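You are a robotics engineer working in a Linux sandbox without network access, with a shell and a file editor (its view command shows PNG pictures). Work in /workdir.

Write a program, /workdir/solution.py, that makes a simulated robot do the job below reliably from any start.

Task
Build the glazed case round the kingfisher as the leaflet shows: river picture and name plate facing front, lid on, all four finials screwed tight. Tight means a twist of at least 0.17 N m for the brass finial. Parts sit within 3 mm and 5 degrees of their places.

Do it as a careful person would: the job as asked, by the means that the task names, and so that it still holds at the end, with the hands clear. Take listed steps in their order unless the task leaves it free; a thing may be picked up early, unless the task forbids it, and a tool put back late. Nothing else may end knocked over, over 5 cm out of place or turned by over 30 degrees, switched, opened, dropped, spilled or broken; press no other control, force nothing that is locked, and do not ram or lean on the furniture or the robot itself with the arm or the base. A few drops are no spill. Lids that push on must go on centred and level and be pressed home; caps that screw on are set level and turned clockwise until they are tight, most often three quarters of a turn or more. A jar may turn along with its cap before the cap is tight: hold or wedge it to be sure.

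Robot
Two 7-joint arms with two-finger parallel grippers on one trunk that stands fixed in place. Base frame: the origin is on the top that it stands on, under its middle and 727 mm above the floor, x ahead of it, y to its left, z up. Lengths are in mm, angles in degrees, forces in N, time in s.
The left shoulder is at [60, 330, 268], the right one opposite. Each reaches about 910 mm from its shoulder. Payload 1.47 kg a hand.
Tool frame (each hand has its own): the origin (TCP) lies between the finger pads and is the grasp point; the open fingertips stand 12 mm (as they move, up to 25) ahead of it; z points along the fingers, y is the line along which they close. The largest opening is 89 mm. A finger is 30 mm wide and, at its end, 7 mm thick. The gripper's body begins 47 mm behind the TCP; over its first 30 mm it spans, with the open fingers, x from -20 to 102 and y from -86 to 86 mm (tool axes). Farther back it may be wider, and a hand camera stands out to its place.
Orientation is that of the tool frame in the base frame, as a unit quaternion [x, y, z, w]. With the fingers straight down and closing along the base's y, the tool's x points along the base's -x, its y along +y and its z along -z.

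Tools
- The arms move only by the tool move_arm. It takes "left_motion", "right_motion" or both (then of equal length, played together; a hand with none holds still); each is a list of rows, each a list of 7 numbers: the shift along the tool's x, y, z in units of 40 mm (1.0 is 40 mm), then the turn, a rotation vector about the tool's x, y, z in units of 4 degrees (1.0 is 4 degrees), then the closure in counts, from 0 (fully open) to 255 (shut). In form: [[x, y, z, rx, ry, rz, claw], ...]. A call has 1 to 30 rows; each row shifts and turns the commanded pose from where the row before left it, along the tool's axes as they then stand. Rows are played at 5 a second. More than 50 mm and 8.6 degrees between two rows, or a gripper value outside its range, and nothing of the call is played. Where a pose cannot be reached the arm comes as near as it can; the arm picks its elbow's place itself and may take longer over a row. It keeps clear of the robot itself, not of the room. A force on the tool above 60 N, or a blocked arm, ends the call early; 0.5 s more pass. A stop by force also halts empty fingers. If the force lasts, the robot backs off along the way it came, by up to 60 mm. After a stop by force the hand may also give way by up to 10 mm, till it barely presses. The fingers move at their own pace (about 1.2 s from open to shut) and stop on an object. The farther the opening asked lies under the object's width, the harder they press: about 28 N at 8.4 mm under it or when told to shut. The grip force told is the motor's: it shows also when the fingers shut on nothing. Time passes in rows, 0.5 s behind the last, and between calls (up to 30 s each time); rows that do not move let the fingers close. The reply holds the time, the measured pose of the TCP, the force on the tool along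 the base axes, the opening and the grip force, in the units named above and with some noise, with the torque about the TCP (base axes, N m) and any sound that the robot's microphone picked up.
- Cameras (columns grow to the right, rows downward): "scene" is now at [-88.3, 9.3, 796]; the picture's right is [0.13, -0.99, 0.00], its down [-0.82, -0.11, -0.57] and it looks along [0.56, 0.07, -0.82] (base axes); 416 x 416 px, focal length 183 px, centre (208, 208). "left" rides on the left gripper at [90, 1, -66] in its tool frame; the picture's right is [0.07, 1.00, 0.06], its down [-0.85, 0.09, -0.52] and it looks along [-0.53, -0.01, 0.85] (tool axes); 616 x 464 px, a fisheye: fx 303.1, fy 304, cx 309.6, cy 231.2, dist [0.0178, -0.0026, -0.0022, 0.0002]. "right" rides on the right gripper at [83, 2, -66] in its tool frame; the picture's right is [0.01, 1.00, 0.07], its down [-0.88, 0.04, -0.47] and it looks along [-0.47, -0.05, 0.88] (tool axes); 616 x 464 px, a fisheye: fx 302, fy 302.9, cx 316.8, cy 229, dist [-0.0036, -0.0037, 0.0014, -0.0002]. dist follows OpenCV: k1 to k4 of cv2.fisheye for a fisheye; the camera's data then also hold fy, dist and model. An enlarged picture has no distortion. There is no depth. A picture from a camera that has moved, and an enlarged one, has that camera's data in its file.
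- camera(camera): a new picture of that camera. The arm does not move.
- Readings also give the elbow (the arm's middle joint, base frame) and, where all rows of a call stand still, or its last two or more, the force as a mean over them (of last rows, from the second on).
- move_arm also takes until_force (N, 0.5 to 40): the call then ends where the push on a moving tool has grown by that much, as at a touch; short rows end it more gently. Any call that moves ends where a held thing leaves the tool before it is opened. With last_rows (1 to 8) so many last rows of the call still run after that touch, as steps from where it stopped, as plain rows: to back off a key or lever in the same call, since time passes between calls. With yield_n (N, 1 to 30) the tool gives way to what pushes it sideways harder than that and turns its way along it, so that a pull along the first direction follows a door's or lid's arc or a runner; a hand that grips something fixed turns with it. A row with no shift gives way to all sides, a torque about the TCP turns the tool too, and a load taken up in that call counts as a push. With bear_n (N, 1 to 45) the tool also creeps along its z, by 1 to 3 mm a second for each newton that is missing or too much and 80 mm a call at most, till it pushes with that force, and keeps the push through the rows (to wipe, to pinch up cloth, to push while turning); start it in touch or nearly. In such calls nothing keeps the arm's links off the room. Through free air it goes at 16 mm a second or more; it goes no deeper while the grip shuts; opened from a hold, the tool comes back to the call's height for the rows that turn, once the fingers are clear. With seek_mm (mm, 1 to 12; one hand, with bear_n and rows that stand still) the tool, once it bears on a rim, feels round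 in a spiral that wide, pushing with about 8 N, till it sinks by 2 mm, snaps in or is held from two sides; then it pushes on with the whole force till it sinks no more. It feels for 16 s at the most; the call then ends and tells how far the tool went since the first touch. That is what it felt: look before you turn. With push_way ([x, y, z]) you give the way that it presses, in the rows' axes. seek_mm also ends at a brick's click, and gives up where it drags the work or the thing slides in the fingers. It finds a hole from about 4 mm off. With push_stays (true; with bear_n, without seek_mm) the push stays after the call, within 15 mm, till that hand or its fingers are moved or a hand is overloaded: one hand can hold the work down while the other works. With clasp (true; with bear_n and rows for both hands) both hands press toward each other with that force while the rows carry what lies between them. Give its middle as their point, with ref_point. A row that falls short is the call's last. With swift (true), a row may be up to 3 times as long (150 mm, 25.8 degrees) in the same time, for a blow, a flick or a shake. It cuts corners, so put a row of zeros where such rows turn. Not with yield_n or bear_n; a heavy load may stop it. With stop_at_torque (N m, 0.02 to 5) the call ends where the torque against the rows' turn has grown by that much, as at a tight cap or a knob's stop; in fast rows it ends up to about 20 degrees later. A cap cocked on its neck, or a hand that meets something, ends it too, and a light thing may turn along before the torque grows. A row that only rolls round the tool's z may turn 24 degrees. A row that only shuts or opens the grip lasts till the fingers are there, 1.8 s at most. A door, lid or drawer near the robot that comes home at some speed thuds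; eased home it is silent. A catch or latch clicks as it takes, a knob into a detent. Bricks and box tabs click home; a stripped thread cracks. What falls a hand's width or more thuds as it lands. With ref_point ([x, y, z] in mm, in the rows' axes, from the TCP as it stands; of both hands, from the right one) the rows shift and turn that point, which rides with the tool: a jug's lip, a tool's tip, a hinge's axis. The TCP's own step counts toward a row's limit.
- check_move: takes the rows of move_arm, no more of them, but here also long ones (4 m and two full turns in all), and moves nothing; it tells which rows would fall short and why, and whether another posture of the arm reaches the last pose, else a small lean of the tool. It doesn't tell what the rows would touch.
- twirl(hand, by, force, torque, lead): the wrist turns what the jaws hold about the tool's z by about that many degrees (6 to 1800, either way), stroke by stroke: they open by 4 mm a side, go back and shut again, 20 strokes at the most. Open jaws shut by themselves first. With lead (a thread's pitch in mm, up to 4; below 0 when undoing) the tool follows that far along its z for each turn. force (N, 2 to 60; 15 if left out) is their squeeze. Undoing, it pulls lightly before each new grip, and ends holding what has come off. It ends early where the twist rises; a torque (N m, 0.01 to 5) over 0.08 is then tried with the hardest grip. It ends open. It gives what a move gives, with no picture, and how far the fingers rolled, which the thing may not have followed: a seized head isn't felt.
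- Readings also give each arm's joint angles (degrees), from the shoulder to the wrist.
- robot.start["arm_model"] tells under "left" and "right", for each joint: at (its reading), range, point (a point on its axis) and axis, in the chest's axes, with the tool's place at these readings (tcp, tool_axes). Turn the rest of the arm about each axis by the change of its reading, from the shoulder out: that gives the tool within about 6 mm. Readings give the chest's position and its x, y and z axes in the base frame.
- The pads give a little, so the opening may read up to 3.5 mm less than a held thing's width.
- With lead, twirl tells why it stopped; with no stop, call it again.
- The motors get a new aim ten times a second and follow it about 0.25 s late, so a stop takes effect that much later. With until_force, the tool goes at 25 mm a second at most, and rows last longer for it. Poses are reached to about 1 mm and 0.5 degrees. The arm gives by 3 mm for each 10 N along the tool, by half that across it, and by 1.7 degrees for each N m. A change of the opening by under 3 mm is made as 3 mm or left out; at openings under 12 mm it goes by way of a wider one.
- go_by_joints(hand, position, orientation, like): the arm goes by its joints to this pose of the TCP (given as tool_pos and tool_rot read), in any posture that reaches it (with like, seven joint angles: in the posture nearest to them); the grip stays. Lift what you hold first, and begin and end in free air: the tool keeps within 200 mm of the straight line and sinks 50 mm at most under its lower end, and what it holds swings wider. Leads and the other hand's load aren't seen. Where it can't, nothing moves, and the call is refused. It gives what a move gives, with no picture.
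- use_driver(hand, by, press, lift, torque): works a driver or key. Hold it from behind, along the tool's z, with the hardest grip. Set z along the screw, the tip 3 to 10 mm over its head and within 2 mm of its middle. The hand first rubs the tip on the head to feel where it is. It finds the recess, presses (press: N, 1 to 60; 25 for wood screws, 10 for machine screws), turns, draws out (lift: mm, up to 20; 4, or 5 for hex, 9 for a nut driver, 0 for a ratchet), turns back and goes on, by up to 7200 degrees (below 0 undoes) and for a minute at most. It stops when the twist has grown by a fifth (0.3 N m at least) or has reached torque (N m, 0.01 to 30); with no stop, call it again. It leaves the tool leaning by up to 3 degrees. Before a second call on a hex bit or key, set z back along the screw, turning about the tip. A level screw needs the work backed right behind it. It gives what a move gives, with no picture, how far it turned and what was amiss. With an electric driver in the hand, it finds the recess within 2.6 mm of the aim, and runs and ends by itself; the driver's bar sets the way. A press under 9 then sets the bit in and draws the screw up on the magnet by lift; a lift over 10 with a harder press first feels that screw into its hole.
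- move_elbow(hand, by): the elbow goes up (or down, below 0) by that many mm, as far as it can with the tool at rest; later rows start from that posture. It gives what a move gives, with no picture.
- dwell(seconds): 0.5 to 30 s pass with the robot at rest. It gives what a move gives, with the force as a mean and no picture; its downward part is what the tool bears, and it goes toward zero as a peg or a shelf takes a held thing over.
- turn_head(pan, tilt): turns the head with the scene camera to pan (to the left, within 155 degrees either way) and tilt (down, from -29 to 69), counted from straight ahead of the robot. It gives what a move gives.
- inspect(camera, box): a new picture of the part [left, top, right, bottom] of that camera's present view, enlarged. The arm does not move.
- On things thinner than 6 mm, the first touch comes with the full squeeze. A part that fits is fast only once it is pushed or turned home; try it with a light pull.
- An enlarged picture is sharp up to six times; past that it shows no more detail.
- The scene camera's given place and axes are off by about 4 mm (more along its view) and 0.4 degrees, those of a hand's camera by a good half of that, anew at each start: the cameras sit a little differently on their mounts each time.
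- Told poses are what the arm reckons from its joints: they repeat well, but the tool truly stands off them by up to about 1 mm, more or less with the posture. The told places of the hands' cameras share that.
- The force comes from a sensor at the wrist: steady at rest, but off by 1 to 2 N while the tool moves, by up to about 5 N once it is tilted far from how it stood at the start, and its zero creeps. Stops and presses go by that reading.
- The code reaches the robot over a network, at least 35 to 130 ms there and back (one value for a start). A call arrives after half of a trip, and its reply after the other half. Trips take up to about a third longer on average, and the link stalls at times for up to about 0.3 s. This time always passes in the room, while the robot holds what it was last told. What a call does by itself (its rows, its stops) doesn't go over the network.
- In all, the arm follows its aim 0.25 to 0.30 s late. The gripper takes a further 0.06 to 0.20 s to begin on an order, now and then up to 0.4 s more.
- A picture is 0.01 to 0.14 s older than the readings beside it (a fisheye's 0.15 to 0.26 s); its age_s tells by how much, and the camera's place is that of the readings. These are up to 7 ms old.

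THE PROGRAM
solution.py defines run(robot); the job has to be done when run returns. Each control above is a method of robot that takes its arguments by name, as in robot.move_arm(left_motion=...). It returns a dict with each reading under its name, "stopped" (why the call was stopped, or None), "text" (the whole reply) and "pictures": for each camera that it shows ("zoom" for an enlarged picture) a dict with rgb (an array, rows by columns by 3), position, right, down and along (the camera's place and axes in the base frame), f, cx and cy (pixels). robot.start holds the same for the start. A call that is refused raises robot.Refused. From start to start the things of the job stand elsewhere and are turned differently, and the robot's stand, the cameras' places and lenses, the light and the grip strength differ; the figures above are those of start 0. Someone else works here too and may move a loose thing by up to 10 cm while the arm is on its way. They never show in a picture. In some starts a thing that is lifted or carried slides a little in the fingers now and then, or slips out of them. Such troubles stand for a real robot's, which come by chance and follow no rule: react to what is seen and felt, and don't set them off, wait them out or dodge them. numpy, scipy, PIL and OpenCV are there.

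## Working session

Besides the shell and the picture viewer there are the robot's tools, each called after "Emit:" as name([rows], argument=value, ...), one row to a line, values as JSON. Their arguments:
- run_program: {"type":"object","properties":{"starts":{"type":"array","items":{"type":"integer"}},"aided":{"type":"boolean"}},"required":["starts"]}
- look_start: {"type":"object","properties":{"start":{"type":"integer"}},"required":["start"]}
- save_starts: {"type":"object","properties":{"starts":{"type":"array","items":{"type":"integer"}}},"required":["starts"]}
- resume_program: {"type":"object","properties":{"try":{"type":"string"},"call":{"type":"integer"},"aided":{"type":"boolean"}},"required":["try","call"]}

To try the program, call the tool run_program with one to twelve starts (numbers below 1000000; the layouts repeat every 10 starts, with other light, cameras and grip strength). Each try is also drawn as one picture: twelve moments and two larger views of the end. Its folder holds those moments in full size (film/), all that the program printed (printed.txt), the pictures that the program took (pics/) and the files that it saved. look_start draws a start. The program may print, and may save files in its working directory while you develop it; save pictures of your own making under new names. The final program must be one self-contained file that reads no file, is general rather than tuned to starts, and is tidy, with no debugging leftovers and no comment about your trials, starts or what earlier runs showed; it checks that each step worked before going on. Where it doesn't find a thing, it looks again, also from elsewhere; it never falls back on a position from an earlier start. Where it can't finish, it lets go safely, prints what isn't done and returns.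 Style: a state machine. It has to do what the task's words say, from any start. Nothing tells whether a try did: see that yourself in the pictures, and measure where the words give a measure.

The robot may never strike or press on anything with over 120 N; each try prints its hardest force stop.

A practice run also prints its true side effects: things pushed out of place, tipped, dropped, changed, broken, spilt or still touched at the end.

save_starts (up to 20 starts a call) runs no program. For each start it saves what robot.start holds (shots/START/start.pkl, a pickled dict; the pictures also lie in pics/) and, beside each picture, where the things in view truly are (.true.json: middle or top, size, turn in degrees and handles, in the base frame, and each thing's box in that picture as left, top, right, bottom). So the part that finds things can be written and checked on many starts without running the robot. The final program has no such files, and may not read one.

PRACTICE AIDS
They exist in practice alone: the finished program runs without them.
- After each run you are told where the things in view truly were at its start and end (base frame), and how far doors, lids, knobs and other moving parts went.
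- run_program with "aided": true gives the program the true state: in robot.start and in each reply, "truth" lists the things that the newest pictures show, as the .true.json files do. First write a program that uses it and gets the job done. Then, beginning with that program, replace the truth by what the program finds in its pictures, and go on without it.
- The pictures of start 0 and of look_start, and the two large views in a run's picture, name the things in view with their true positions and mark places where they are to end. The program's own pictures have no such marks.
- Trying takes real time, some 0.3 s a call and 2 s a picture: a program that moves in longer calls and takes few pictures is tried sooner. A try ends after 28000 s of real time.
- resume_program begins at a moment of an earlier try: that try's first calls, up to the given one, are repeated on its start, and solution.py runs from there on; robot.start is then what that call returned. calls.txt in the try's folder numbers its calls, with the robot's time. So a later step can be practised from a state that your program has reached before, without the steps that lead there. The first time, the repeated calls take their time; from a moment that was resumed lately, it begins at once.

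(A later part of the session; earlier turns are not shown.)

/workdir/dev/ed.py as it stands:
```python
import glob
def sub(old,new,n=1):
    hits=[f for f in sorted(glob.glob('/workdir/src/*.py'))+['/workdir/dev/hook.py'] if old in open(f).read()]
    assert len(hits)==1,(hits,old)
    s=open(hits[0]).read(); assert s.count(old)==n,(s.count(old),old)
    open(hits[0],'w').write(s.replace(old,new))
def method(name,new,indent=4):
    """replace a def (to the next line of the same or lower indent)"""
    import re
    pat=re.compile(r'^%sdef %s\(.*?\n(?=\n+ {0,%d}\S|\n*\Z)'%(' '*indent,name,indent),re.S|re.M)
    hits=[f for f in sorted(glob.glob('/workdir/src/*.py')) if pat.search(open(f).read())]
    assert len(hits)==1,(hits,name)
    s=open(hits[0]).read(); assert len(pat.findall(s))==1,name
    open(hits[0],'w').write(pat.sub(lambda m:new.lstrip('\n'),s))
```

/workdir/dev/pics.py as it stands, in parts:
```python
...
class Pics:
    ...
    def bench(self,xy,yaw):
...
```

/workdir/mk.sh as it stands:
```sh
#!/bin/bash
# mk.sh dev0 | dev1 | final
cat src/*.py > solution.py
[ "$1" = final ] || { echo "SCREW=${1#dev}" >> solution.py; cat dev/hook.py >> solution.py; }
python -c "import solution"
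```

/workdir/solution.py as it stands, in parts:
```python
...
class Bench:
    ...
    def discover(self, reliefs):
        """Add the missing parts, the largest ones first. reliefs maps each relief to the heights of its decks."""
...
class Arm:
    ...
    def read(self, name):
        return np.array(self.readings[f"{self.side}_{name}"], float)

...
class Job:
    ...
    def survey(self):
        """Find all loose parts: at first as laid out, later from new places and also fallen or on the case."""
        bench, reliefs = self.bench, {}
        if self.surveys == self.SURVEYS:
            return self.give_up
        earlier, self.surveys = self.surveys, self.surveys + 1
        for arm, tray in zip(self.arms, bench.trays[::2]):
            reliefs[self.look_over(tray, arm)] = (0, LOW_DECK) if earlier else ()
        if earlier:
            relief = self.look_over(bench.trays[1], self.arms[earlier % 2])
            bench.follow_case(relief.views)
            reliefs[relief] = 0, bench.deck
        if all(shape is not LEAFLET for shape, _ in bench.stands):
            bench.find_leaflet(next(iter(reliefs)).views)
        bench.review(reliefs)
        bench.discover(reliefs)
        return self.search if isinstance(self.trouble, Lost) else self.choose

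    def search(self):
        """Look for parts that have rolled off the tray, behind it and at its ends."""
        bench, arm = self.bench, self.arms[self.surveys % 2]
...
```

```bash
cd /workdir && sed -n 260,483p src/g_job.py
```

```text
                return self.release
            self.feel_part()
            self.gauge(self.look_on(), 1.0)
        if self.height() > 2:
            raise Setback(f"the {kind.name} sticks {self.height():.0f} mm over its seat")
        return self.release

    def screw(self):
        """Turn the finial till it is tight; if it jams while it is still high, turn it back and begin anew."""
        plan, arm = self.plan, self.plan.arm
        grasp, plan.width = plan.part.kind.grasps[0]
        upright = pose(yaw=heading_of(plan.grasp[:, 1]) + 90) @ grasp
        if length(turn_between(plan.grasp, upright)) > 1.5 or length((plan.grasp - upright)[:3, 3]) > 1.5:
            height, plan.grasp = self.height(), upright
            arm.grip(plan.opening)
            arm.glide(self.seated_tool(height), speed=30)
            arm.trim(self.seated_tool(height))
        for _ in range(self.STROKES):
            if arm.twirl(1, plan.opening):
                if self.height() > 2:
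                    plan.part.place = arm.tool @ inverse(plan.grasp)
                    self.gauge(self.look_on(), 1.0)
                if self.height() < 2:
                    return self.release
                for _ in range(3):
                    arm.twirl(-1, plan.opening)
            elif arm.width < plan.width - 4:
                raise Setback("the finial has come off its rod")
        raise Setback("the finial does not get tight")

    def release(self):
        """Let go and draw the hand straight up."""
        plan = self.plan
        plan.arm.grip(plan.opening)
        plan.part.place = self.bench.case @ plan.seat
        plan.arm.glide(shifted(plan.arm.aim, 20 * UP), speed=50)
        plan.arm.rise(self.bench.floor + TRANSIT)
        return self.verify

    def verify(self):
        """See that the part sits where it belongs; if the case has been jolted, look everything over again."""
        plan, bench = self.plan, self.bench
        part, kind = plan.part, plan.part.kind
        views = self.look_on()
        near, far = (refine(views, kind.shape, bench.case @ plan.seat, np.multiply(reach / 10, (3, 3, 6, 2, 2, 4)),
                            reach, bench.solids(part), kind.slack) for reach in (1.9, 5))
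        part.place, support = far if far[1] > near[1] + 0.08 else near
        if support < 0.8 * FOUND or not bench.sits(part, plan.seat):
            raise Setback(f"the {kind.name} does not sit in its place")
        part.seat = plan.seat
        return self.wake if bench.jolted else self.choose

    def finish(self):
        for arm in self.arms:
            arm.park()
        print("The case is built and all four finials are tight.")

    def recover(self):
        """Back off; go on with the part if it is still in the hand, else look for it anew."""
        plan = self.plan
        if plan is None:
            return self.wake
        arm = plan.arm
        self.part_hands()
        if arm.aim[2, 3] < self.bench.floor + TRANSIT - 20:
            arm.glide(shifted(arm.aim, 20 * UP), speed=40)
        plan.setbacks += 1
        if blocked := isinstance(self.trouble, Blocked):
            at_seat = arm.holding and not plan.rescue
            self.blocked.append((arm, self.seated_tool(0) if at_seat else plan.home @ plan.grasp @ plan.canted))
        if arm.holding and (blocked or plan.setbacks >= self.TRIES and not plan.part.kind.sheet):
            self.put_down(plan.home)
        if arm.holding:
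            return self.onward()
        if plan.part.seat is None:
            self.bench.parts.remove(plan.part)
        self.plan = None
        return self.wake

    def give_up(self):
        """Put back what a hand holds, get clear and tell what is left to do."""
        with contextlib.suppress(Setback):
            if self.plan:
                self.part_hands()
                if self.plan.arm.holding:
                    self.put_down(self.plan.home)
        with contextlib.suppress(Setback):
            self.wake()
        kinds = self.bench.kinds if self.bench else ()
        left = [f"{kind.name} x {len(self.bench.free_seats(kind))}" for kind in kinds if self.bench.free_seats(kind)]
        print("Not done:", ", ".join(left) or "the plinth was not found")

    # ------------------------------------------------------------------------------ helpers

    def guess_plinth(self):
        """Poses where the scene camera sees something like the plinth, turning the head when they run out."""
        arm = self.arms[0]
        for pan in (0, 35, -35):
            arm.call("turn_head", pan=pan, tilt=55)
            arm.call("inspect", camera="scene", box=[133, 133, 283, 283])
            picture = self.readings["pictures"]["zoom"]
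            view = View(picture, camera_pose(picture))
            middle = view.eye - view.camera[:3, 2] * view.eye[2] / view.camera[2, 2]
            yield from Relief([view], pose(middle), 350, 3).search(plinth_shape(USUAL_SCALE), pose(), 360, 2)

    def look_over(self, spot, first):
        """The relief round a spot, from fine pictures by that arm, and by the other if it gets too few."""
        slant, distance = ((14, 440), (22, 370), (27, 400))[self.surveys % 3]
        views = []
        for arm in (first, first.other):
            if len(views) < 4:
                poses = arm.orbit(apply(spot, 40 * UP), 4, [slant], distance, self.bench.floor + TRANSIT)
                views += arm.tour(poses, apply(spot, box(170, 170, 0, 90)), fine=True)
        if len(views) < 2:
            raise Blocked("the hands cannot look at the table")
        return Relief(views, spot, 220)

    def onward(self):
        """The state that takes the part in hand further."""
        if self.plan.relay:
            return self.present if self.plan.part.kind.flat else self.hand_over
        return self.lay_aside if self.plan.rescue else self.carry

    def poised_tool(self):
        """The tool pose a little over the part from which the hand goes straight in for it."""
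        plan, part = self.plan, self.plan.part
        tool = part.place @ plan.grasp @ plan.canted
        rise = apply(part.place, part.kind.shape.corners)[:, 2].max() + 40 - tool[2, 3]
        return shifted(tool, way_out(tool) * rise / way_out(tool)[2])

    def seated_tool(self, height):
        """The tool pose that holds the part so high over its seat."""
        return shifted(self.bench.case @ self.plan.seat @ self.plan.grasp, height * UP)

    def height(self):
        """How high over its seat the part in hand is."""
        return self.plan.arm.tool[2, 3] - self.seated_tool(0)[2, 3]

    def look_on(self, again=False):
        """Views of the part and the case from both hands, made to agree on the case. A first look finds that anew."""
        bench, arm, part = self.bench, self.plan.arm, self.plan.part
        corners = apply(part.place, part.kind.shape.corners)
        scene = np.r_[corners, apply(bench.case, bench.plinth.corners)]
        views = [arm.look(scene), arm.other.look(scene), arm.other.look(corners, 20)]
        if again:
            bench.reconcile(views)
        else:
            bench.follow_case(views)
        return views

    def clutch(self, plan):
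        """Shut the fingers, and check by their opening that they have the part."""
        arm = plan.arm
        arm.grip(0)
        if not plan.width - 4 < arm.width < (plan.opening - 2 if plan.cant else plan.width + 3) or not arm.holding:
            arm.grip(plan.opening)
            raise Setback(f"the fingers missed the {plan.part.kind.name}")
        if plan.relay:
            plan.grasp = inverse(plan.part.place) @ arm.tool @ inverse(plan.canted)

    def feel_part(self):
        """Check that the part is still in the hand, and reckon where it is."""
        plan = self.plan
        if not plan.arm.holding:
            raise Setback(f"the {plan.part.kind.name} slipped out of the fingers")
        plan.part.place = plan.arm.tool @ inverse(plan.grasp)

    def gauge(self, views, doubt):
        """Measure where the part sits in the hand; it may have slid down, or tipped about the line between the pads."""
        plan, part, kind = self.plan, self.plan.part, self.plan.part.kind
        pads, screens = plan.arm.tool @ pose(15 * UP), self.bench.solids(part)

        def fit(slide, tip, size):
            spread = np.array([4 * size, 0.8, 4 * size, *kind.wobble]) * (1, 1, 1, 1, size, 1)
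            guess = shifted(pads, -slide * UP) @ pose(pitch=tip) @ inverse(pads) @ part.place
            place, support = refine(views, kind.shape, guess, spread, 10 * size, screens, kind.slack, pads)
            return 0.02 * (slide > 0) + 0.1 * (tip != 0) - np.nan_to_num(support), place

        fits = [fit(0, 0, doubt)] + [fit(slide, 0, 0.7) for slide in range(6, 31, 6)]
        if all(-cost < SURE for cost, _ in fits):
            fits += [fit(slide, tip, 0.9) for slide in (0, 7) for tip in range(-54, 55, 9) if tip]
        cost, place = cheapest(fits)[0]
        if -cost < FOUND:
            raise Setback(f"the {kind.name} cannot be made out in the hand")
        plan.grasp = inverse(place) @ plan.arm.tool
        if kind.sheet and not plan.rescue:
            plan.grasp = flush(plan.grasp)
        part.place = plan.arm.tool @ inverse(plan.grasp)

    def part_hands(self):
        """If the hands are close together, draw back the one that does not carry the part."""
        arm = self.plan.arm.other
        if length((arm.aim - arm.other.aim)[:3, 3]) < STAND_OFF + 40:
            arm.grip(opening_for(arm.width))
            arm.glide(arm.aim @ pose(-STAND_OFF * UP))

    def hold_up(self, place):
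        """Lift the part in hand and bring it into that pose in free air."""
        plan = self.plan
        plan.arm.other.park()
        plan.arm.rise(self.bench.floor + TRANSIT + 50)
        plan.arm.swing(place @ plan.grasp, apply(inverse(plan.grasp), plan.part.kind.shape.corners))

    def bring_over(self, place):
        """Lift the part in hand and carry it over that place."""
        plan = self.plan
        arm, part = plan.arm, plan.part
        target = lifted(self.bench, arm, part.kind, place, plan.grasp)
        arm.rise(target[2, 3])
        arm.swing(target, apply(inverse(plan.grasp), part.kind.shape.corners))
        part.place = arm.tool @ inverse(plan.grasp)

    def put_down(self, place):
        """Set the part in hand down at that place, by touch, and let go."""
        plan, arm = self.plan, self.plan.arm
        arm.other.park()
        self.bring_over(place)
        arm.glide(shifted(place @ plan.grasp, 60 * UP))
        arm.glide(shifted(place @ plan.grasp, -2 * UP), touch=4)
        arm.grip(plan.opening)


def run(robot):
    Job(robot).run()
```

```bash
cd /workdir && cat src/d_bench.py
```

```text
# ---------------------------------------------------------------------------------- the bench

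FOUND = 0.38    # the least support of a part in a place where it is expected
SURE = 0.54     # the same, anywhere else
OUTSKIRTS = [(-100, 250), (400, 130), (-380, 130)]      # of the tray, in the case's frame
MAST = Shape([lathe((52, 0), (52, 45)), box(62, 24, 45, 110), lathe((20, 110), (20, 300))])     # of the robot's head
LEAFLET = Shape([apply(pose(roll=-30), box(218, 2, 0, 305, (-218, 2)))])    # from its lower right corner


@dataclass(eq=False)
class Part:
    kind: Kind
    place: np.ndarray
    seat: np.ndarray = None     # its pose in the case's frame, once it is built in


def face_points(shape, face, eye):
    """Points of a shape's upper body, or of its front, back or top if that faces the eye."""
    if face == "body":
        points = shape.skin[shape.skin[:, 2] > 0.6 * shape.high[2]]
        return 0.7 * points + 0.3 * points.mean(0)
    _, side, top = normal = {"front": (0, -1, 0), "back": (0, 1, 0), "top": (0, 0, 1)}[face]
    heights = [1] if top else np.linspace(0.6, 0.85, 4)
    points = np.array(list(itertools.product(np.linspace(-0.8, 0.8, 25), [side], heights))) * shape.high
    return points if unit(eye - shape.middle) @ normal > 0.15 else points[:0]


def tint_miss(views, kind, place, screens):
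    """How far the colours at that place are from those of the kind; strong ones may differ more."""
    misses = []
    for view, (face, known) in itertools.product(views, kind.tints.items()):
        points = apply(place, face_points(kind.shape, face, apply(inverse(place), view.eye)))
        tints = np.vstack([known, view.tints(points, screens)])
        tints /= 1 + 2 * length(tints)[:, None]
        if len(tints) > 10:
            misses.append(np.quantile(length(tints[1:] - tints[0]), 0.3))
    return np.mean(misses) if misses else 0.0


def front_mark(view, kind, place, screens):
    """How plainly the front shows the right way up, from -1 to 1: letters high up, or a sky lighter than the river."""
    shape, heights = kind.shape, (0.68, 0.72, 0.76) if kind.lettered else (0.2, 0.8)
    points = apply(place, [[shape.high * (x, -1, z) for x in np.linspace(-0.7, 0.7, 60)] for z in heights])
    facing = -unit(apply(inverse(place), view.eye) - shape.middle)[1]
    shown = np.all([view.shows(row, screens) for row in points], axis=0)
    if facing < 0.2 or shown.sum() < 20:
        return 0.0
    levels = sample(view.image, view.project(points[:, shown])).mean(2) + 0.01
    line = levels.mean(0)
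    ripple = np.abs(line[4:] - 2 * line[2:-2] + line[:-4]) / (1.6 * view.grain)
    return facing * np.log2(np.clip(np.median(ripple if kind.lettered else (levels[1] / levels[0]) ** 3), 0.5, 2))


def way_mark(views, kind, place, screens):
    """How well the front and the colours of a part agree with that pose."""
    front = sum(front_mark(view, kind, place, screens) for view in views if kind.sided)
    return (0.2 * min(front, 1.5) - 3 * max(tint_miss(views, kind, place, screens) - 0.07, 0)
            - 0.1 * (kind.sided and tilt_of(place) > 165))


def right_way(views, kind, place, screens):
    """Of the poses with the same outline, the one with the best mark; and that mark."""
    ways = [place @ kind.turned(*turn) for turn in itertools.product((0, 180) if kind.sided else [0], repeat=2)]
    marks = [way_mark(views, kind, way, screens) for way in ways]
    return ways[np.argmax(marks)], max(marks)


def by_faces(kind):
    """The kind without the colour of its top, which is of no use from the side."""
    return replace(kind, tints={face: tint for face, tint in kind.tints.items() if face != "top"})


def shown_front(views, kind, place):
    """The right way for a flat part that is held up to the views; None unless they plainly show its front."""
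    place, _ = right_way(views, by_faces(kind), place, ())
    return place if sum(front_mark(view, kind, place, ()) for view in views) > 0.3 else None


def faces_away(views, kind, place):
    """Whether the views plainly show the front of a flat part where its back should be."""
    back, kind = place @ kind.turned(180, 0), by_faces(kind)
    return kind.sided and way_mark(views, kind, back, ()) > way_mark(views, kind, place, ()) + 0.27


def speck_near(views, middle):
    """Points round the middle at which two views agree on a small dark spot."""
    steps, ring, rays = np.arange(-15, 15, 0.3), cv2.circle(np.zeros((9, 9), np.uint8), (4, 4), 4, 1), []
    for view in views:
        grid = middle + np.dstack(np.meshgrid(steps, steps, [0])) @ view.camera[:3, :3].T
        levels = sample(view.image, view.project(grid)).mean(2) + 0.01
        levels /= cv2.erode(levels, ring)
        if levels.min() < 0.96:
            rays.append((view.eye, unit(grid.reshape(-1, 3)[levels.argmin()] - view.eye)))
    for (eye, ray), (other_eye, other_ray) in itertools.combinations(rays, 2):
        distance, _, miss = np.linalg.pinv(np.c_[ray, other_ray, unit(np.cross(ray, other_ray))]) @ (other_eye - eye)
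        if abs(miss) < 1.2:
            yield eye + distance * ray


def by_marks(views, kind, place):
    """A fallen pebble's pose, turned about its middle till its dimple or its peg is where the views show it."""
    inner = 0.42 * UP * kind.shape.high
    middle = apply(place, inner)
    for top in speck_near(views, middle):
        axis = unit(top - middle)
        if 8 < length(top - middle) < 18 and 0 < axis[2] < 0.95:
            return frame_of(top, unit(np.cross(axis, UP)), axis) @ pose(-UP * kind.shape.high)
    ways = [pose(middle, yaw, tilt) @ pose(-inner) for tilt in range(100, 181, 5) for yaw in range(0, 360, 10)]
    pegs = np.array([apply(way, 0.6 * UP * kind.shape.low) for way in ways])
    misses = np.mean([np.minimum(length(view.colours(pegs) - kind.peg), 0.3) for view in views], axis=0)
    return ways[misses.argmin()] if misses.min() < 0.14 else place


def measure_plinth(views, rough, scale):
    """From views of one camera round the plinth: the camera's correction, the plinth's pose and its scale."""
    guesses = Relief(views, rough, 170, 2).search(plinth_shape(scale), pose(), 360, 1) if views else ()
    if not guesses:
        return None
    fits = [(*refine(views, plinth_shape(size), guesses[0], (5, 5, 10, 0.1, 0.1, 2), 10, slack=1.5), size)
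            for size in scale * np.linspace(0.92, 1.08, 7)]
    case, _, scale = best_fit(fits)
    for _ in range(2):
        result = calibrate(views, plinth_shape(scale), case)
        if result is None:
            return None
        correction, case, scale = *result[:2], scale * result[2]
    return correction, case, scale


def way_out(tool):
    """The steepest direction in which the fingers slide off a thing between them."""
    return unit(UP - tool[:3, 1] * tool[2, 1])


def clearance(tool, opening, obstacles):
    """How near the hand comes to the obstacles on its way down to that pose, up to 20 mm."""
    hand = hand_shape(round(opening))
    points = obstacles[length(obstacles[:, :2] - apply(tool, -80 * UP)[:2]) < 170]
    points = np.vstack([points - way_out(tool) * lift for lift in (0, 25, 50)])
    points = points[points[:, 2] > hand.bottom(tool) - 1.5]
    return hand.gap(apply(inverse(tool), points)).min(initial=20.0)


def nips(tool, opening, obstacles):
    """Whether the fingers would catch one of the obstacles as they shut on a part."""
    x, y, z = apply(inverse(tool), obstacles[length(obstacles - tool[:3, 3]) < 60]).T
    inside = opening / 2 - np.abs(y)
    return ((np.abs(x) < 15) & (inside > 0) & (inside < GAPE / 2) & (z < fingertip(opening))).any()


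class Bench:
    """What is known of the case and of the parts round it."""

    def __init__(self, case, scale):
        self.case, self.reviewed, self.scale = case, case, scale
        self.plinth, self.kinds = plinth_shape(scale), part_kinds(scale)
        self.parts, self.stands = [], [(MAST, pose())]
        self.trays = sorted((case @ pose((x * scale, 40 * scale, 0)) for x in (280, 0, -280)), key=lambda at: -at[1, 3])

    @property
    def floor(self):
        return self.case[2, 3]

    @property
    def deck(self):
        """The height of the case's top face."""
        closed = any(part.kind.name == "lid" and part.seat is not None for part in self.parts)
        return self.scale * (LID_TOP if closed else SAND)

    @property
    def jolted(self):
        """Whether the case has moved since the parts were last reviewed."""
        return length((self.case - self.reviewed)[:3, 3]) > 5

    @property
    def complete(self):
        return not any(map(self.missing, self.kinds))

    def loose(self, kind=None):
        return [part for part in self.parts if part.seat is None and kind in (None, part.kind)]

    def missing(self, kind):
        return len(kind.seats) - sum(part.kind is kind for part in self.parts)

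    def free_seats(self, kind):
        taken = [part.seat[:3, 3] for part in self.parts if part.kind is kind and part.seat is not None]
        return [seat for seat in kind.seats if all(length(seat[:3, 3] - other) > 1 for other in taken)]

    def solids(self, but=None):
        parts = [(part.kind.shape, part.place) for part in self.parts if part is not but]
        return [(self.plinth, self.case)] + parts + self.stands

    def obstacles(self, but=None):
        points = np.vstack([apply(place, shape.skin) for shape, place in self.solids(but)])
        return points[np.unique((points / 4).round(), axis=0, return_index=True)[1]]

    def find_leaflet(self, views):
        """Add the leaflet, which stands behind the tray, to the things that the hands keep clear of."""
        views = [view.halved() for view in views]
        guesses = [self.case @ pose((x, y, MAT), yaw)
                   for x, y, yaw in itertools.product((310, 370, 430), (245, 280, 315, 350), (-8, 0, 8))]
        fits = [refine(views, LEAFLET, at, (40, 20, 0.1, 0.1, 0.1, 6), 30, slack=1.0, pivot=at) for at in guesses]
        self.stands.append((LEAFLET, best_fit(fits)[0]))

    def fit_case(self, views, guess, spread, reach, slack=0.2):
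        """The case's pose near the guess, and its support."""
        motion = guess @ inverse(self.case)
        screens = [(part.kind.shape, part.place if part.seat is None else motion @ part.place) for part in self.parts]
        return refine(views, self.plinth, guess, spread, reach, screens + self.stands, slack)

    def follow_case(self, views):
        """See where the case stands now; what is built in has moved with it."""
        near, far = (3, 3, 0.3, 0.05, 0.05, 1.5), (20, 20, 0.3, 0.05, 0.05, 8)
        case, support = self.fit_case(views, self.case, near, 5)
        if not support > SURE:
            coarse = [view.halved() for view in views]
            guesses = [self.case @ pose((x, y, 0)) for x, y in itertools.product(range(-90, 91, 30), repeat=2)]
            guesses += [self.case @ pose(yaw=yaw) for yaw in (-24, -16, -8, 8, 16, 24)]
            guesses += Relief(views, self.case, 240, 2).search(self.plinth, pose(), 360, 12)
            fits = [self.fit_case(coarse, guess, far, 25, 1.0)
                    for guess in guesses if length(turn_between(guess, self.case)) < 60]
            fits = sorted(fits, key=lambda fit: -np.nan_to_num(fit[1]))[:6]
            case, support = best_fit([(case, support)] + [self.fit_case(views, rough, near, 5) for rough, _ in fits])
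        if not support > FOUND:
            raise Setback("the case is not where it stood")
        case = pose((*case[:2, 3], self.floor), heading_of(case[:, 0]))
        for part in self.parts:
            if part.seat is not None:
                part.place = case @ inverse(self.case) @ part.place
        self.case = case
        self.reconcile(views)

    def reconcile(self, views):
        """Shift each camera's views so that they agree on the case."""
        screens = self.solids()[1:]
        for group in [list(group) for _, group in itertools.groupby(views, lambda view: view.source)]:
            seen, support = refine(group, self.plinth, self.case, (0.6, 0.6, 0.6, 0.12, 0.12, 0.12), 1.9, screens)
            for view in group if support > FOUND else ():
                view.move(self.case @ inverse(seen))

    def examine(self, views, kind, place, but=None, doubt=1.0):
        """Fit a loose part near that place; returns its pose and its support."""
        pivot = pose(apply(place, kind.shape.middle), heading_of(place[:, 0]))
        spread = np.multiply(doubt, (4, 12, 12, 12))
        if tilt_of(place) < UPRIGHT and abs(place[2, 3] - self.floor - kind.rest) < 3:
            pivot = at_height(pivot, apply(place, kind.shape.corners)[:, 2].max())
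            spread = 1, 5 if kind.flat else 1, 1, 6
        return refine(views, kind.shape, place, (5, 5, *np.multiply(doubt, spread)), 8, self.solids(but),
                      kind.slack + 0.15, pivot)

    def recognise(self, views, kind, guess):
        """The pose of a part near the guess, and a score for its outline, letters and colours."""
        (place, support), screens = self.examine(views, kind, guess), self.solids()
        if not support > FOUND:
            return place, 0.0
        place, support = self.examine(views, kind, by_marks(views, kind, place) if kind.peg else place, doubt=0.6)
        shown = np.mean([view.shows(apply(place, kind.shape.skin[::5]), screens) for view in views])
        place, mark = right_way(views, kind, place, screens)
        return place, support * min(0.4 + shown, 1) + mark - 0.1 * (kind.flat and tilt_of(place) > UPRIGHT)

    def taken(self, kind, place):
        """Whether a part at that place would be stuck in a known thing, or share its top edge with one."""
        top = np.linspace((-1, 0, 0.98), (1, 0, 0.98), 9) * kind.shape.high
        probes = [(kind.shape.skin[::5], 3)] + [(top, 0.5)] * kind.sheet
        return any((shape.gap(apply(inverse(other) @ place, points)) < gap).mean() > (0.4 if kind.sheet else 0.6)
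                   for shape, other in self.solids() if shape is not kind.stand for points, gap in probes)

    def review(self, reliefs):
        """Forget the parts that are no longer where they were."""
        self.reviewed = self.case
        for part in list(self.parts):
            relief = min(reliefs, key=lambda relief: length((relief.middle - part.place)[:2, 3]))
            if part.seat is None:
                part.place, support = self.examine(relief.views, part.kind, part.place, part, 0.5)
                gone = not support > SURE + 0.1
            else:
                _, support = self.examine(relief.views, part.kind, part.place, part, 0.3)
                gone = support < (FOUND + 0.1 if part.kind.sheet else 0.8 * FOUND)
            if gone:
                self.parts.remove(part)

    def guesses(self, relief, kind, decks):
        """Where the relief may show a part of that kind: on the tray, on decks of such heights, or in a seat.

        A finial on its side has few level edges, so it is also tried wherever one may stand upright.
        """
        spots = []
        for posture in kind.postures(decks):
            guesses = relief.search(kind.shape, posture, 360 if tilt_of(posture) else kind.symmetry, 20)
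            free = (guess for guess in guesses if not self.taken(kind, guess))
            free = list(itertools.islice(free, self.missing(kind) + 4))
            spots = spots or [(*guess[:2, 3], self.floor) for guess in free]
            yield from free
            if tilt_of(posture) and kind.thread:
                yield from (pose(spot, yaw) @ posture for spot in spots for yaw in range(0, 360, 45))
        if kind.sheet and decks:
            free = (guess for guess in relief.sheets(kind.shape) if not self.taken(kind, guess))
            yield from (min(guess, guess @ kind.turned(0, 180), key=tilt_of) for guess in itertools.islice(free, 8))
        if relief.middle is self.trays[1]:
            yield from (shifted(self.case @ seat, UP * kind.thread / 2) for seat in self.free_seats(kind))

    def discover(self, reliefs):
        """Add the missing parts, the largest ones first. reliefs maps each relief to the heights of its decks."""
        for kind in sorted(filter(self.missing, self.kinds), key=lambda kind: -kind.shape.solids[0].area):
            fits = [self.recognise(relief.views, kind, guess)
                    for relief, decks in reliefs.items() for guess in self.guesses(relief, kind, decks)]
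            for place, score in sorted(fits, key=lambda fit: -fit[1]):
                if score > SURE and self.missing(kind) and not self.taken(kind, place):
                    self.add(Part(kind, place))

    def add(self, part):
        kind = part.kind
        foot = pose((*part.place[:2, 3], self.floor), heading_of(self.trays[0][:, 0]))
        stands = [place for shape, place in self.stands if shape is kind.stand]
        if kind.stand and len(stands) < len(kind.seats) and all(length((foot - at)[:2, 3]) > 25 for at in stands):
            self.stands.append((kind.stand, foot))
        if not kind.thread:
            part.seat = next((seat for seat in self.free_seats(kind) if self.sits(part, seat)), None)
        self.parts.append(part)

    def sits(self, part, seat):
        """Whether the part lies within 3 mm and 5 degrees of that seat."""
        kind, seen = part.kind, inverse(self.case @ seat) @ part.place
        turn = (heading_of(seen[:, 0]) + kind.symmetry / 2) % kind.symmetry - kind.symmetry / 2
        middle = UP * kind.shape.middle
        return length(apply(seen, middle) - middle) < 3 and np.hypot(tilt_of(seen), turn * (kind.symmetry > ROUND)) < 5
```

```bash
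cd /workdir && python - <<'E'
exec(open('dev/ed.py').read())
sub('''        bench.discover(reliefs)
        return self.search if isinstance(self.trouble, Lost) else self.choose
''','''        bench.discover(reliefs)
        if isinstance(self.trouble, Lost):
            return self.search
        return self.choose if bench.complete or self.surveys >= 3 else self.survey
''')
E
./mk.sh final; python dev/unused.py; awk 'length>120' solution.py; diff -r /tmp/src_051 src; wc -l solution.py
```

```text
fn run
diff -r /tmp/src_051/g_job.py src/g_job.py
87c87,89
<         return self.search if isinstance(self.trouble, Lost) else self.choose
---
>         if isinstance(self.trouble, Lost):
>             return self.search
>         return self.choose if bench.complete or self.surveys >= 3 else self.survey
2109 solution.py
```

Emit:
run_program(starts=[191,192,193,195,196,197,198,199])

```text
start 191: the program ran to its end; ended at 2303 s after 1196 calls; force stops 0; side effects: none; picture: runs/052_start191/film.png
truly, at the start (base frame, mm): case plinth middle [451.0, -5.0, 92.0], turned 37.0 degrees; grooved pillar middle [331.0, -140.0, 67.0], turned 130.0 degrees; grooved pillar middle [302.0, -178.0, 67.0], turned -144.0 degrees; grooved pillar middle [291.0, -109.0, 67.0], turned 124.0 degrees; grooved pillar middle [248.0, -163.0, 67.0], turned -15.0 degrees; painted backdrop middle [159.0, -14.0, 69.0], turned 37.0 degrees; narrow pane middle [114.0, -137.0, 69.0], turned 37.0 degrees; narrow pane middle [160.0, -198.0, 69.0], turned 37.0 degrees; wide pane middle [232.0, -48.0, 69.0], turned 37.0 degrees; kingfisher middle [629.0, 54.0, 66.0], turned 37.0 degrees; reed tuft middle [701.0, 109.0, 56.0], turned -52.0 degrees; river pebble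 middle [755.0, 149.0, 22.0], turned -162.0 degrees; kingfisher name plate middle [214.0, -263.0, 21.0], turned -145.0 degrees; case lid middle [579.0, 256.0, 26.0], turned 37.0 degrees; brass finial middle [584.0, 98.0, 16.0], turned -129.0 degrees; brass finial middle [611.0, 125.0, 16.0], turned -34.0 degrees
truly, at the end (base frame, mm): case plinth middle [451.0, -3.0, 92.0], turned 37.0 degrees; grooved pillar middle [352.0, -6.0, 99.0], turned -143.0 degrees; grooved pillar middle [411.0, -86.0, 99.0], turned -142.0 degrees; grooved pillar middle [481.0, 92.0, 99.0], turned 39.0 degrees; grooved pillar middle [541.0, 12.0, 99.0], turned 38.0 degrees; painted backdrop middle [417.0, 42.0, 101.0], turned 37.0 degrees; narrow pane middle [511.0, 52.0, 101.0], turned -53.0 degrees; narrow pane middle [381.0, -46.0, 101.0], turned 126.0 degrees; wide pane middle [476.0, -36.0, 101.0], turned 37.0 degrees; kingfisher middle [444.0, 1.0, 85.0], turned 37.0 degrees; reed tuft middle [475.0, 50.0, 78.0], turned 59.0 degrees; river pebble middle [421.0, -30.0, 45.0], turned 122.0 degrees; kingfisher name plate middle [490.0, -56.0, 44.0], turned 36.0 degrees; case lid middle [446.0, 3.0, 179.0], turned 37.0 degrees; brass finial middle [351.0, -6.0, 184.0], turned -58.0 degrees; brass finial middle [411.0, -86.0, 184.0], turned -2.0 degrees
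The case is built and all four finials are tight.

start 192: the program ran to its end; ended at 424 s after 330 calls; force stops 0; side effects: halcyon bird is still touched; picture: runs/052_start192/film.png
truly, at the start (base frame, mm): case plinth middle [535.0, -4.0, 88.0], turned 54.0 degrees; grooved pillar middle [451.0, -179.0, 64.0], turned -118.0 degrees; grooved pillar middle [418.0, -217.0, 64.0], turned 58.0 degrees; grooved pillar middle [422.0, -136.0, 64.0], turned 148.0 degrees; grooved pillar middle [386.0, -184.0, 64.0], turned 119.0 degrees; painted backdrop middle [342.0, -106.0, 66.0], turned 54.0 degrees; narrow pane middle [257.0, -222.0, 66.0], turned 54.0 degrees; narrow pane middle [317.0, -266.0, 66.0], turned 54.0 degrees; wide pane middle [264.0, -94.0, 66.0], turned 54.0 degrees; kingfisher middle [684.0, 100.0, 63.0], turned 54.0 degrees; reed tuft middle [736.0, 171.0, 53.0], turned 17.0 degrees; river pebble middle [775.0, 224.0, 20.0], turned 2.0 degrees; kingfisher name plate middle [385.0, -311.0, 19.0], turned -126.0 degrees; case lid middle [581.0, 275.0, 24.0], turned 54.0 degrees; brass finial middle [628.0, 126.0, 14.0], turned -109.0 degrees; brass finial middle [659.0, 172.0, 14.0], turned -97.0 degrees
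truly, at the end (base frame, mm): case plinth middle [535.0, -4.0, 88.0], turned 54.0 degrees; grooved pillar middle [451.0, -179.0, 64.0], turned -118.0 degrees; grooved pillar middle [418.0, -217.0, 64.0], turned 58.0 degrees; grooved pillar middle [422.0, -136.0, 64.0], turned 148.0 degrees; grooved pillar middle [386.0, -184.0, 64.0], turned 119.0 degrees; painted backdrop middle [342.0, -105.0, 66.0], turned 54.0 degrees; narrow pane middle [257.0, -222.0, 66.0], turned 54.0 degrees; narrow pane middle [317.0, -266.0, 66.0], turned 54.0 degrees; wide pane middle [264.0, -94.0, 66.0], turned 54.0 degrees; kingfisher middle [378.0, 436.0, 342.0], turned 18.0 degrees; reed tuft middle [542.0, 53.0, 75.0], turned 132.0 degrees; river pebble middle [515.0, -38.0, 42.0], turned -80.0 degrees; kingfisher name plate middle [587.0, -42.0, 42.0], turned 54.0 degrees; case lid middle [581.0, 275.0, 24.0], turned 54.0 degrees; brass finial middle [628.0, 126.0, 14.0], turned -109.0 degrees; brass finial middle [659.0, 172.0, 14.0], turned -97.0 degrees
align: the kingfisher sits so askew that the hand has no room at its seat
recover: stopped in row 4 (left hand): the arm was blocked (upper arm on something outside); the commanded pose is now the measured one
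recover: stopped in row 3 (left hand): the arm was blocked (upper arm on something outside); the commanded pose is now the measured one
recover: stopped in row 1 (left hand): the arm was blocked (upper arm on something outside); the commanded pose is now the measured one
recover: stopped in row 1 (left hand): the arm was blocked (upper arm on something outside); the commanded pose is now the measured one
recover: stopped in row 1 (left hand): the arm was blocked (upper arm on something outside); the commanded pose is now the measured one
recover: stopped in row 1 (left hand): the arm was blocked (upper arm on something outside); the commanded pose is now the measured one
recover: stopped in row 1 (left hand): the arm was blocked (upper arm on something outside); the commanded pose is now the measured one
recover: stopped in row 2 (left hand): the arm was blocked (upper arm on something outside); the commanded pose is now the measured one
recover: the arm fell short
recover: stopped in row 5 (left hand): the arm was blocked (upper arm on something outside); the commanded pose is now the measured one
recover: stopped in row 3 (left hand): the arm was blocked (upper arm on something outside); the commanded pose is now the measured one
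recover: stopped in row 2 (left hand): the arm was blocked (upper arm on something outside); the commanded pose is now the measured one
Not done: kingfisher x 1, pillar x 4, backdrop x 1, wide pane x 1, narrow pane x 2, lid x 1, finial x 4

start 193: the program ran to its end; ended at 2526 s after 1367 calls; force stops 0; side effects: none; picture: runs/052_start193/film.png
truly, at the start (base frame, mm): case plinth middle [456.0, 20.0, 88.0], turned 39.0 degrees; grooved pillar middle [342.0, -144.0, 64.0], turned -153.0 degrees; grooved pillar middle [287.0, -189.0, 64.0], turned -102.0 degrees; grooved pillar middle [322.0, -98.0, 64.0], turned -154.0 degrees; grooved pillar middle [275.0, -111.0, 64.0], turned 77.0 degrees; painted backdrop middle [239.0, -32.0, 66.0], turned 39.0 degrees; narrow pane middle [124.0, -126.0, 66.0], turned 39.0 degrees; narrow pane middle [173.0, -186.0, 66.0], turned 39.0 degrees; wide pane middle [164.0, -1.0, 66.0], turned 39.0 degrees; kingfisher middle [630.0, 87.0, 63.0], turned 39.0 degrees; reed tuft middle [701.0, 144.0, 52.0], turned -152.0 degrees; river pebble middle [752.0, 187.0, 18.0], turned 150.0 degrees; kingfisher name plate middle [230.0, -248.0, 18.0], turned -141.0 degrees; case lid middle [572.0, 286.0, 22.0], turned 39.0 degrees; brass finial middle [553.0, 151.0, 12.0], turned 114.0 degrees; brass finial middle [630.0, 176.0, 12.0], turned -147.0 degrees
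truly, at the end (base frame, mm): case plinth middle [457.0, 25.0, 88.0], turned 41.0 degrees; grooved pillar middle [423.0, -60.0, 95.0], turned -139.0 degrees; grooved pillar middle [358.0, 15.0, 95.0], turned -49.0 degrees; grooved pillar middle [546.0, 47.0, 95.0], turned 132.0 degrees; grooved pillar middle [481.0, 122.0, 95.0], turned 131.0 degrees; painted backdrop middle [420.0, 68.0, 97.0], turned 41.0 degrees; narrow pane middle [514.0, 85.0, 97.0], turned -49.0 degrees; narrow pane middle [391.0, -22.0, 97.0], turned 131.0 degrees; wide pane middle [485.0, -7.0, 97.0], turned 41.0 degrees; kingfisher middle [450.0, 29.0, 82.0], turned 41.0 degrees; reed tuft middle [477.0, 81.0, 75.0], turned -41.0 degrees; river pebble middle [429.0, -4.0, 41.0], turned 75.0 degrees; kingfisher name plate middle [500.0, -25.0, 41.0], turned 40.0 degrees; case lid middle [452.0, 31.0, 175.0], turned 41.0 degrees; brass finial middle [546.0, 47.0, 181.0], turned 96.0 degrees; brass finial middle [481.0, 122.0, 181.0], turned -116.0 degrees
approach: the finial is not where it was
The case is built and all four finials are tight.

start 195: the program ran to its end; ended at 2532 s after 1262 calls; force stops 0; side effects: none; picture: runs/052_start195/film.png
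truly, at the start (base frame, mm): case plinth middle [436.0, 48.0, 91.0], turned 46.0 degrees; grooved pillar middle [362.0, -121.0, 67.0], turned -127.0 degrees; grooved pillar middle [306.0, -137.0, 67.0], turned -112.0 degrees; grooved pillar middle [316.0, -80.0, 67.0], turned 62.0 degrees; grooved pillar middle [266.0, -110.0, 67.0], turned -71.0 degrees; painted backdrop middle [233.0, -27.0, 69.0], turned 46.0 degrees; narrow pane middle [133.0, -130.0, 69.0], turned 46.0 degrees; narrow pane middle [186.0, -182.0, 69.0], turned 46.0 degrees; wide pane middle [157.0, -5.0, 69.0], turned 46.0 degrees; kingfisher middle [597.0, 131.0, 66.0], turned 46.0 degrees; reed tuft middle [658.0, 195.0, 56.0], turned -90.0 degrees; river pebble middle [704.0, 242.0, 23.0], turned 55.0 degrees; kingfisher name plate middle [248.0, -235.0, 23.0], turned -134.0 degrees; case lid middle [519.0, 318.0, 27.0], turned 46.0 degrees; brass finial middle [544.0, 177.0, 17.0], turned -32.0 degrees; brass finial middle [563.0, 209.0, 17.0], turned 5.0 degrees
truly, at the end (base frame, mm): case plinth middle [434.0, 51.0, 91.0], turned 45.0 degrees; grooved pillar middle [339.0, 34.0, 98.0], turned -46.0 degrees; grooved pillar middle [519.0, 78.0, 98.0], turned -45.0 degrees; grooved pillar middle [450.0, 146.0, 98.0], turned 48.0 degrees; grooved pillar middle [408.0, -34.0, 98.0], turned -44.0 degrees; painted backdrop middle [395.0, 90.0, 100.0], turned 46.0 degrees; narrow pane middle [485.0, 112.0, 100.0], turned -45.0 degrees; narrow pane middle [374.0, 0.0, 100.0], turned 135.0 degrees; wide pane middle [464.0, 22.0, 100.0], turned 45.0 degrees; kingfisher middle [428.0, 54.0, 85.0], turned 47.0 degrees; reed tuft middle [450.0, 106.0, 78.0], turned 78.0 degrees; river pebble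 middle [410.0, 20.0, 46.0], turned 9.0 degrees; kingfisher name plate middle [480.0, 6.0, 45.0], turned 45.0 degrees; case lid middle [430.0, 56.0, 175.0], turned 45.0 degrees; brass finial middle [339.0, 34.0, 181.0], turned -99.0 degrees; brass finial middle [408.0, -34.0, 181.0], turned -72.0 degrees
The case is built and all four finials are tight.

start 196: the program ran to its end; ended at 2407 s after 1203 calls; force stops 0; side effects: none; picture: runs/052_start196/film.png
truly, at the start (base frame, mm): case plinth middle [442.0, -10.0, 89.0], turned 39.0 degrees; grooved pillar middle [346.0, -169.0, 65.0], turned -145.0 degrees; grooved pillar middle [285.0, -215.0, 65.0], turned 55.0 degrees; grooved pillar middle [300.0, -129.0, 65.0], turned -116.0 degrees; grooved pillar middle [255.0, -148.0, 65.0], turned -37.0 degrees; painted backdrop middle [232.0, -61.0, 67.0], turned 39.0 degrees; narrow pane middle [120.0, -152.0, 67.0], turned 39.0 degrees; narrow pane middle [167.0, -210.0, 67.0], turned 39.0 degrees; wide pane middle [159.0, -30.0, 67.0], turned 39.0 degrees; kingfisher middle [612.0, 55.0, 64.0], turned 39.0 degrees; reed tuft middle [680.0, 111.0, 54.0], turned 41.0 degrees; river pebble middle [731.0, 152.0, 21.0], turned 66.0 degrees; kingfisher name plate middle [223.0, -270.0, 20.0], turned -141.0 degrees; case lid middle [555.0, 249.0, 25.0], turned 39.0 degrees; brass finial middle [564.0, 86.0, 15.0], turned 76.0 degrees; brass finial middle [612.0, 120.0, 15.0], turned -55.0 degrees
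truly, at the end (base frame, mm): case plinth middle [441.0, -8.0, 89.0], turned 39.0 degrees; grooved pillar middle [406.0, -90.0, 96.0], turned -51.0 degrees; grooved pillar middle [345.0, -15.0, 96.0], turned 39.0 degrees; grooved pillar middle [528.0, 10.0, 96.0], turned -49.0 degrees; grooved pillar middle [467.0, 86.0, 96.0], turned -50.0 degrees; painted backdrop middle [406.0, 35.0, 98.0], turned 39.0 degrees; narrow pane middle [498.0, 48.0, 98.0], turned 129.0 degrees; narrow pane middle [376.0, -52.0, 98.0], turned 129.0 degrees; wide pane middle [467.0, -40.0, 98.0], turned 39.0 degrees; kingfisher middle [434.0, -4.0, 82.0], turned 39.0 degrees; reed tuft middle [462.0, 46.0, 76.0], turned 153.0 degrees; river pebble middle [414.0, -35.0, 43.0], turned -9.0 degrees; kingfisher name plate middle [482.0, -58.0, 43.0], turned 39.0 degrees; case lid middle [437.0, -3.0, 173.0], turned 39.0 degrees; brass finial middle [345.0, -14.0, 179.0], turned 8.0 degrees; brass finial middle [406.0, -89.0, 179.0], turned -37.0 degrees
The case is built and all four finials are tight.

start 197: the program ran to its end; ended at 2307 s after 1207 calls; force stops 0; side effects: none; picture: runs/052_start197/film.png
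truly, at the start (base frame, mm): case plinth middle [445.0, 30.0, 90.0], turned 44.0 degrees; grooved pillar middle [356.0, -125.0, 67.0], turned -136.0 degrees; grooved pillar middle [331.0, -162.0, 67.0], turned 99.0 degrees; grooved pillar middle [310.0, -99.0, 67.0], turned -125.0 degrees; grooved pillar middle [271.0, -124.0, 67.0], turned 16.0 degrees; painted backdrop middle [241.0, -40.0, 68.0], turned 44.0 degrees; narrow pane middle [138.0, -140.0, 68.0], turned 44.0 degrees; narrow pane middle [189.0, -193.0, 68.0], turned 44.0 degrees; wide pane middle [165.0, -16.0, 68.0], turned 44.0 degrees; kingfisher middle [608.0, 108.0, 65.0], turned 44.0 degrees; reed tuft middle [671.0, 170.0, 55.0], turned 32.0 degrees; river pebble middle [718.0, 215.0, 23.0], turned 31.0 degrees; kingfisher name plate middle [250.0, -248.0, 22.0], turned -136.0 degrees; case lid middle [535.0, 296.0, 26.0], turned 44.0 degrees; brass finial middle [559.0, 162.0, 17.0], turned 159.0 degrees; brass finial middle [602.0, 188.0, 17.0], turned -10.0 degrees
truly, at the end (base frame, mm): case plinth middle [442.0, 33.0, 90.0], turned 47.0 degrees; grooved pillar middle [418.0, -52.0, 97.0], turned -134.0 degrees; grooved pillar middle [348.0, 14.0, 97.0], turned 137.0 degrees; grooved pillar middle [526.0, 63.0, 97.0], turned -43.0 degrees; grooved pillar middle [456.0, 129.0, 97.0], turned 47.0 degrees; painted backdrop middle [402.0, 71.0, 99.0], turned 47.0 degrees; narrow pane middle [492.0, 96.0, 99.0], turned -43.0 degrees; narrow pane middle [384.0, -19.0, 99.0], turned -43.0 degrees; wide pane middle [472.0, 6.0, 99.0], turned 47.0 degrees; kingfisher middle [435.0, 36.0, 84.0], turned 46.0 degrees; reed tuft middle [456.0, 88.0, 77.0], turned -166.0 degrees; river pebble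 middle [418.0, 2.0, 45.0], turned -126.0 degrees; kingfisher name plate middle [489.0, -10.0, 44.0], turned 46.0 degrees; case lid middle [437.0, 39.0, 175.0], turned 47.0 degrees; brass finial middle [456.0, 129.0, 181.0], turned 164.0 degrees; brass finial middle [526.0, 63.0, 180.0], turned -13.0 degrees
The case is built and all four finials are tight.

start 198: the simulator could not run this start; take another

start 199: the program ran to its end; ended at 2272 s after 1138 calls; force stops 0; side effects: none; picture: runs/052_start199/film.png
truly, at the start (base frame, mm): case plinth middle [538.0, 124.0, 87.0], turned 76.0 degrees; grooved pillar middle [540.0, -74.0, 63.0], turned -115.0 degrees; grooved pillar middle [527.0, -143.0, 63.0], turned -13.0 degrees; grooved pillar middle [498.0, -53.0, 63.0], turned -87.0 degrees; grooved pillar middle [471.0, -99.0, 63.0], turned -39.0 degrees; painted backdrop middle [324.0, -63.0, 65.0], turned 76.0 degrees; narrow pane middle [366.0, -184.0, 65.0], turned 76.0 degrees; narrow pane middle [438.0, -201.0, 65.0], turned 76.0 degrees; wide pane middle [400.0, -44.0, 65.0], turned 76.0 degrees; kingfisher middle [635.0, 277.0, 62.0], turned 76.0 degrees; reed tuft middle [656.0, 363.0, 51.0], turned 155.0 degrees; river pebble middle [671.0, 426.0, 19.0], turned -143.0 degrees; kingfisher name plate middle [519.0, -216.0, 18.0], turned -104.0 degrees; case lid middle [473.0, 398.0, 22.0], turned 76.0 degrees; brass finial middle [578.0, 266.0, 13.0], turned -52.0 degrees; brass finial middle [573.0, 337.0, 13.0], turned 76.0 degrees
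truly, at the end (base frame, mm): case plinth middle [537.0, 124.0, 87.0], turned 76.0 degrees; grooved pillar middle [596.0, 191.0, 93.0], turned -104.0 degrees; grooved pillar middle [465.0, 61.0, 93.0], turned 76.0 degrees; grooved pillar middle [558.0, 38.0, 93.0], turned -14.0 degrees; grooved pillar middle [502.0, 214.0, 93.0], turned 78.0 degrees; painted backdrop middle [484.0, 137.0, 95.0], turned 76.0 degrees; narrow pane middle [549.0, 203.0, 95.0], turned 166.0 degrees; narrow pane middle [511.0, 49.0, 95.0], turned -14.0 degrees; wide pane middle [577.0, 114.0, 95.0], turned 76.0 degrees; kingfisher middle [530.0, 123.0, 80.0], turned 80.0 degrees; reed tuft middle [522.0, 180.0, 74.0], turned -26.0 degrees; river pebble middle [532.0, 85.0, 41.0], turned 178.0 degrees; kingfisher name plate middle [600.0, 109.0, 40.0], turned 76.0 degrees; case lid middle [530.0, 125.0, 171.0], turned 76.0 degrees; brass finial middle [464.0, 60.0, 177.0], turned -131.0 degrees; brass finial middle [558.0, 37.0, 177.0], turned 54.0 degrees
The case is built and all four finials are tight.
```

```bash
cd /workdir && rm -rf /tmp/src_052 && cp -r src /tmp/src_052 && cp solution.py /tmp/solution_052.py && ls runs/052_start192 runs/052_start192/film && cat dev/seq.sh && tail -n 90 runs/052_start192/calls.txt | cut -c1-220
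```

```text
runs/052_start192:
calls.txt
film
film.png
pics
printed.txt
solution.py

runs/052_start192/film:
00_0s.png
01_27s.png
02_45s.png
03_70s.png
04_88s.png
05_115s.png
06_152s.png
07_194s.png
08_234s.png
09_295s.png
10_347s.png
11_424s.png
awk '{print $1,$2,$4}' runs/$1/calls.txt | awk -v a=$2 -v b=$3 '$1>=a&&$1<=b' | grep -v dwell | awk '{if($3==p){n++}else{if(p)printf "%s:%s%s ",s,substr(p,1,2),(n>1?"x" n:""); s=$1;t=$2;p=$3;n=1}}END{print s":"p}'
241 295.2 s move_arm
242 296.6 s move_arm
243 297.8 s move_arm
244 302.9 s move_arm
245 303.7 s move_arm
246 308.8 s move_arm
247 310.8 s move_arm
248 315.8 s go_by_joints
249 318.1 s go_by_joints
250 319.3 s dwell
251 319.4 s inspect
252 320.6 s dwell
253 320.7 s inspect
254 320.8 s inspect
255 323.1 s move_arm
256 324.3 s dwell
257 324.4 s inspect
258 324.5 s inspect
259 324.6 s inspect
260 326.3 s move_arm
261 327.1 s move_arm
262 329.4 s move_arm
263 330.6 s move_arm
264 331.7 s move_arm
265 333.7 s move_arm
266 334.9 s dwell
267 335.0 s inspect
268 335.1 s inspect
269 335.2 s inspect
270 338.1 s go_by_joints
271 339.3 s move_arm
272 343.0 s go_by_joints
273 344.2 s dwell
274 344.3 s inspect
275 346.0 s move_arm
276 347.2 s dwell
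277 347.2 s inspect
278 348.1 s move_arm
279 351.7 s move_arm
280 352.6 s move_arm
281 354.0 s move_arm
282 355.4 s move_arm
283 356.7 s move_arm
284 364.3 s move_arm
285 365.4 s move_arm
286 371.6 s move_arm
287 373.0 s move_arm
288 374.4 s go_by_joints
289 376.6 s go_by_joints
290 377.8 s dwell
291 377.9 s inspect
292 379.1 s dwell
293 379.2 s inspect
294 379.3 s inspect
295 383.1 s go_by_joints
296 384.4 s go_by_joints
297 385.7 s go_by_joints
298 387.1 s move_arm
299 388.0 s move_elbow
300 389.2 s move_arm
301 390.1 s move_elbow
302 391.2 s move_arm
303 392.1 s move_elbow
304 393.2 s move_arm
305 394.1 s move_elbow
306 395.1 s move_arm
307 396.1 s move_elbow
308 397.9 s move_arm
309 398.8 s move_elbow
310 399.8 s move_arm
311 400.7 s move_elbow
312 401.7 s move_arm
313 402.7 s move_elbow
314 403.7 s move_arm
315 404.7 s move_arm
316 406.6 s go_by_joints
317 407.6 s go_by_joints
318 408.8 s go_by_joints
319 410.3 s move_arm
320 411.2 s move_elbow
321 412.4 s move_arm
322 413.6 s move_elbow
323 414.5 s move_arm
324 415.5 s move_elbow
325 416.7 s move_arm
326 418.0 s go_by_joints
327 419.6 s move_arm
328 420.5 s move_elbow
329 422.1 s move_arm
330 424.4 s go_by_joints
```

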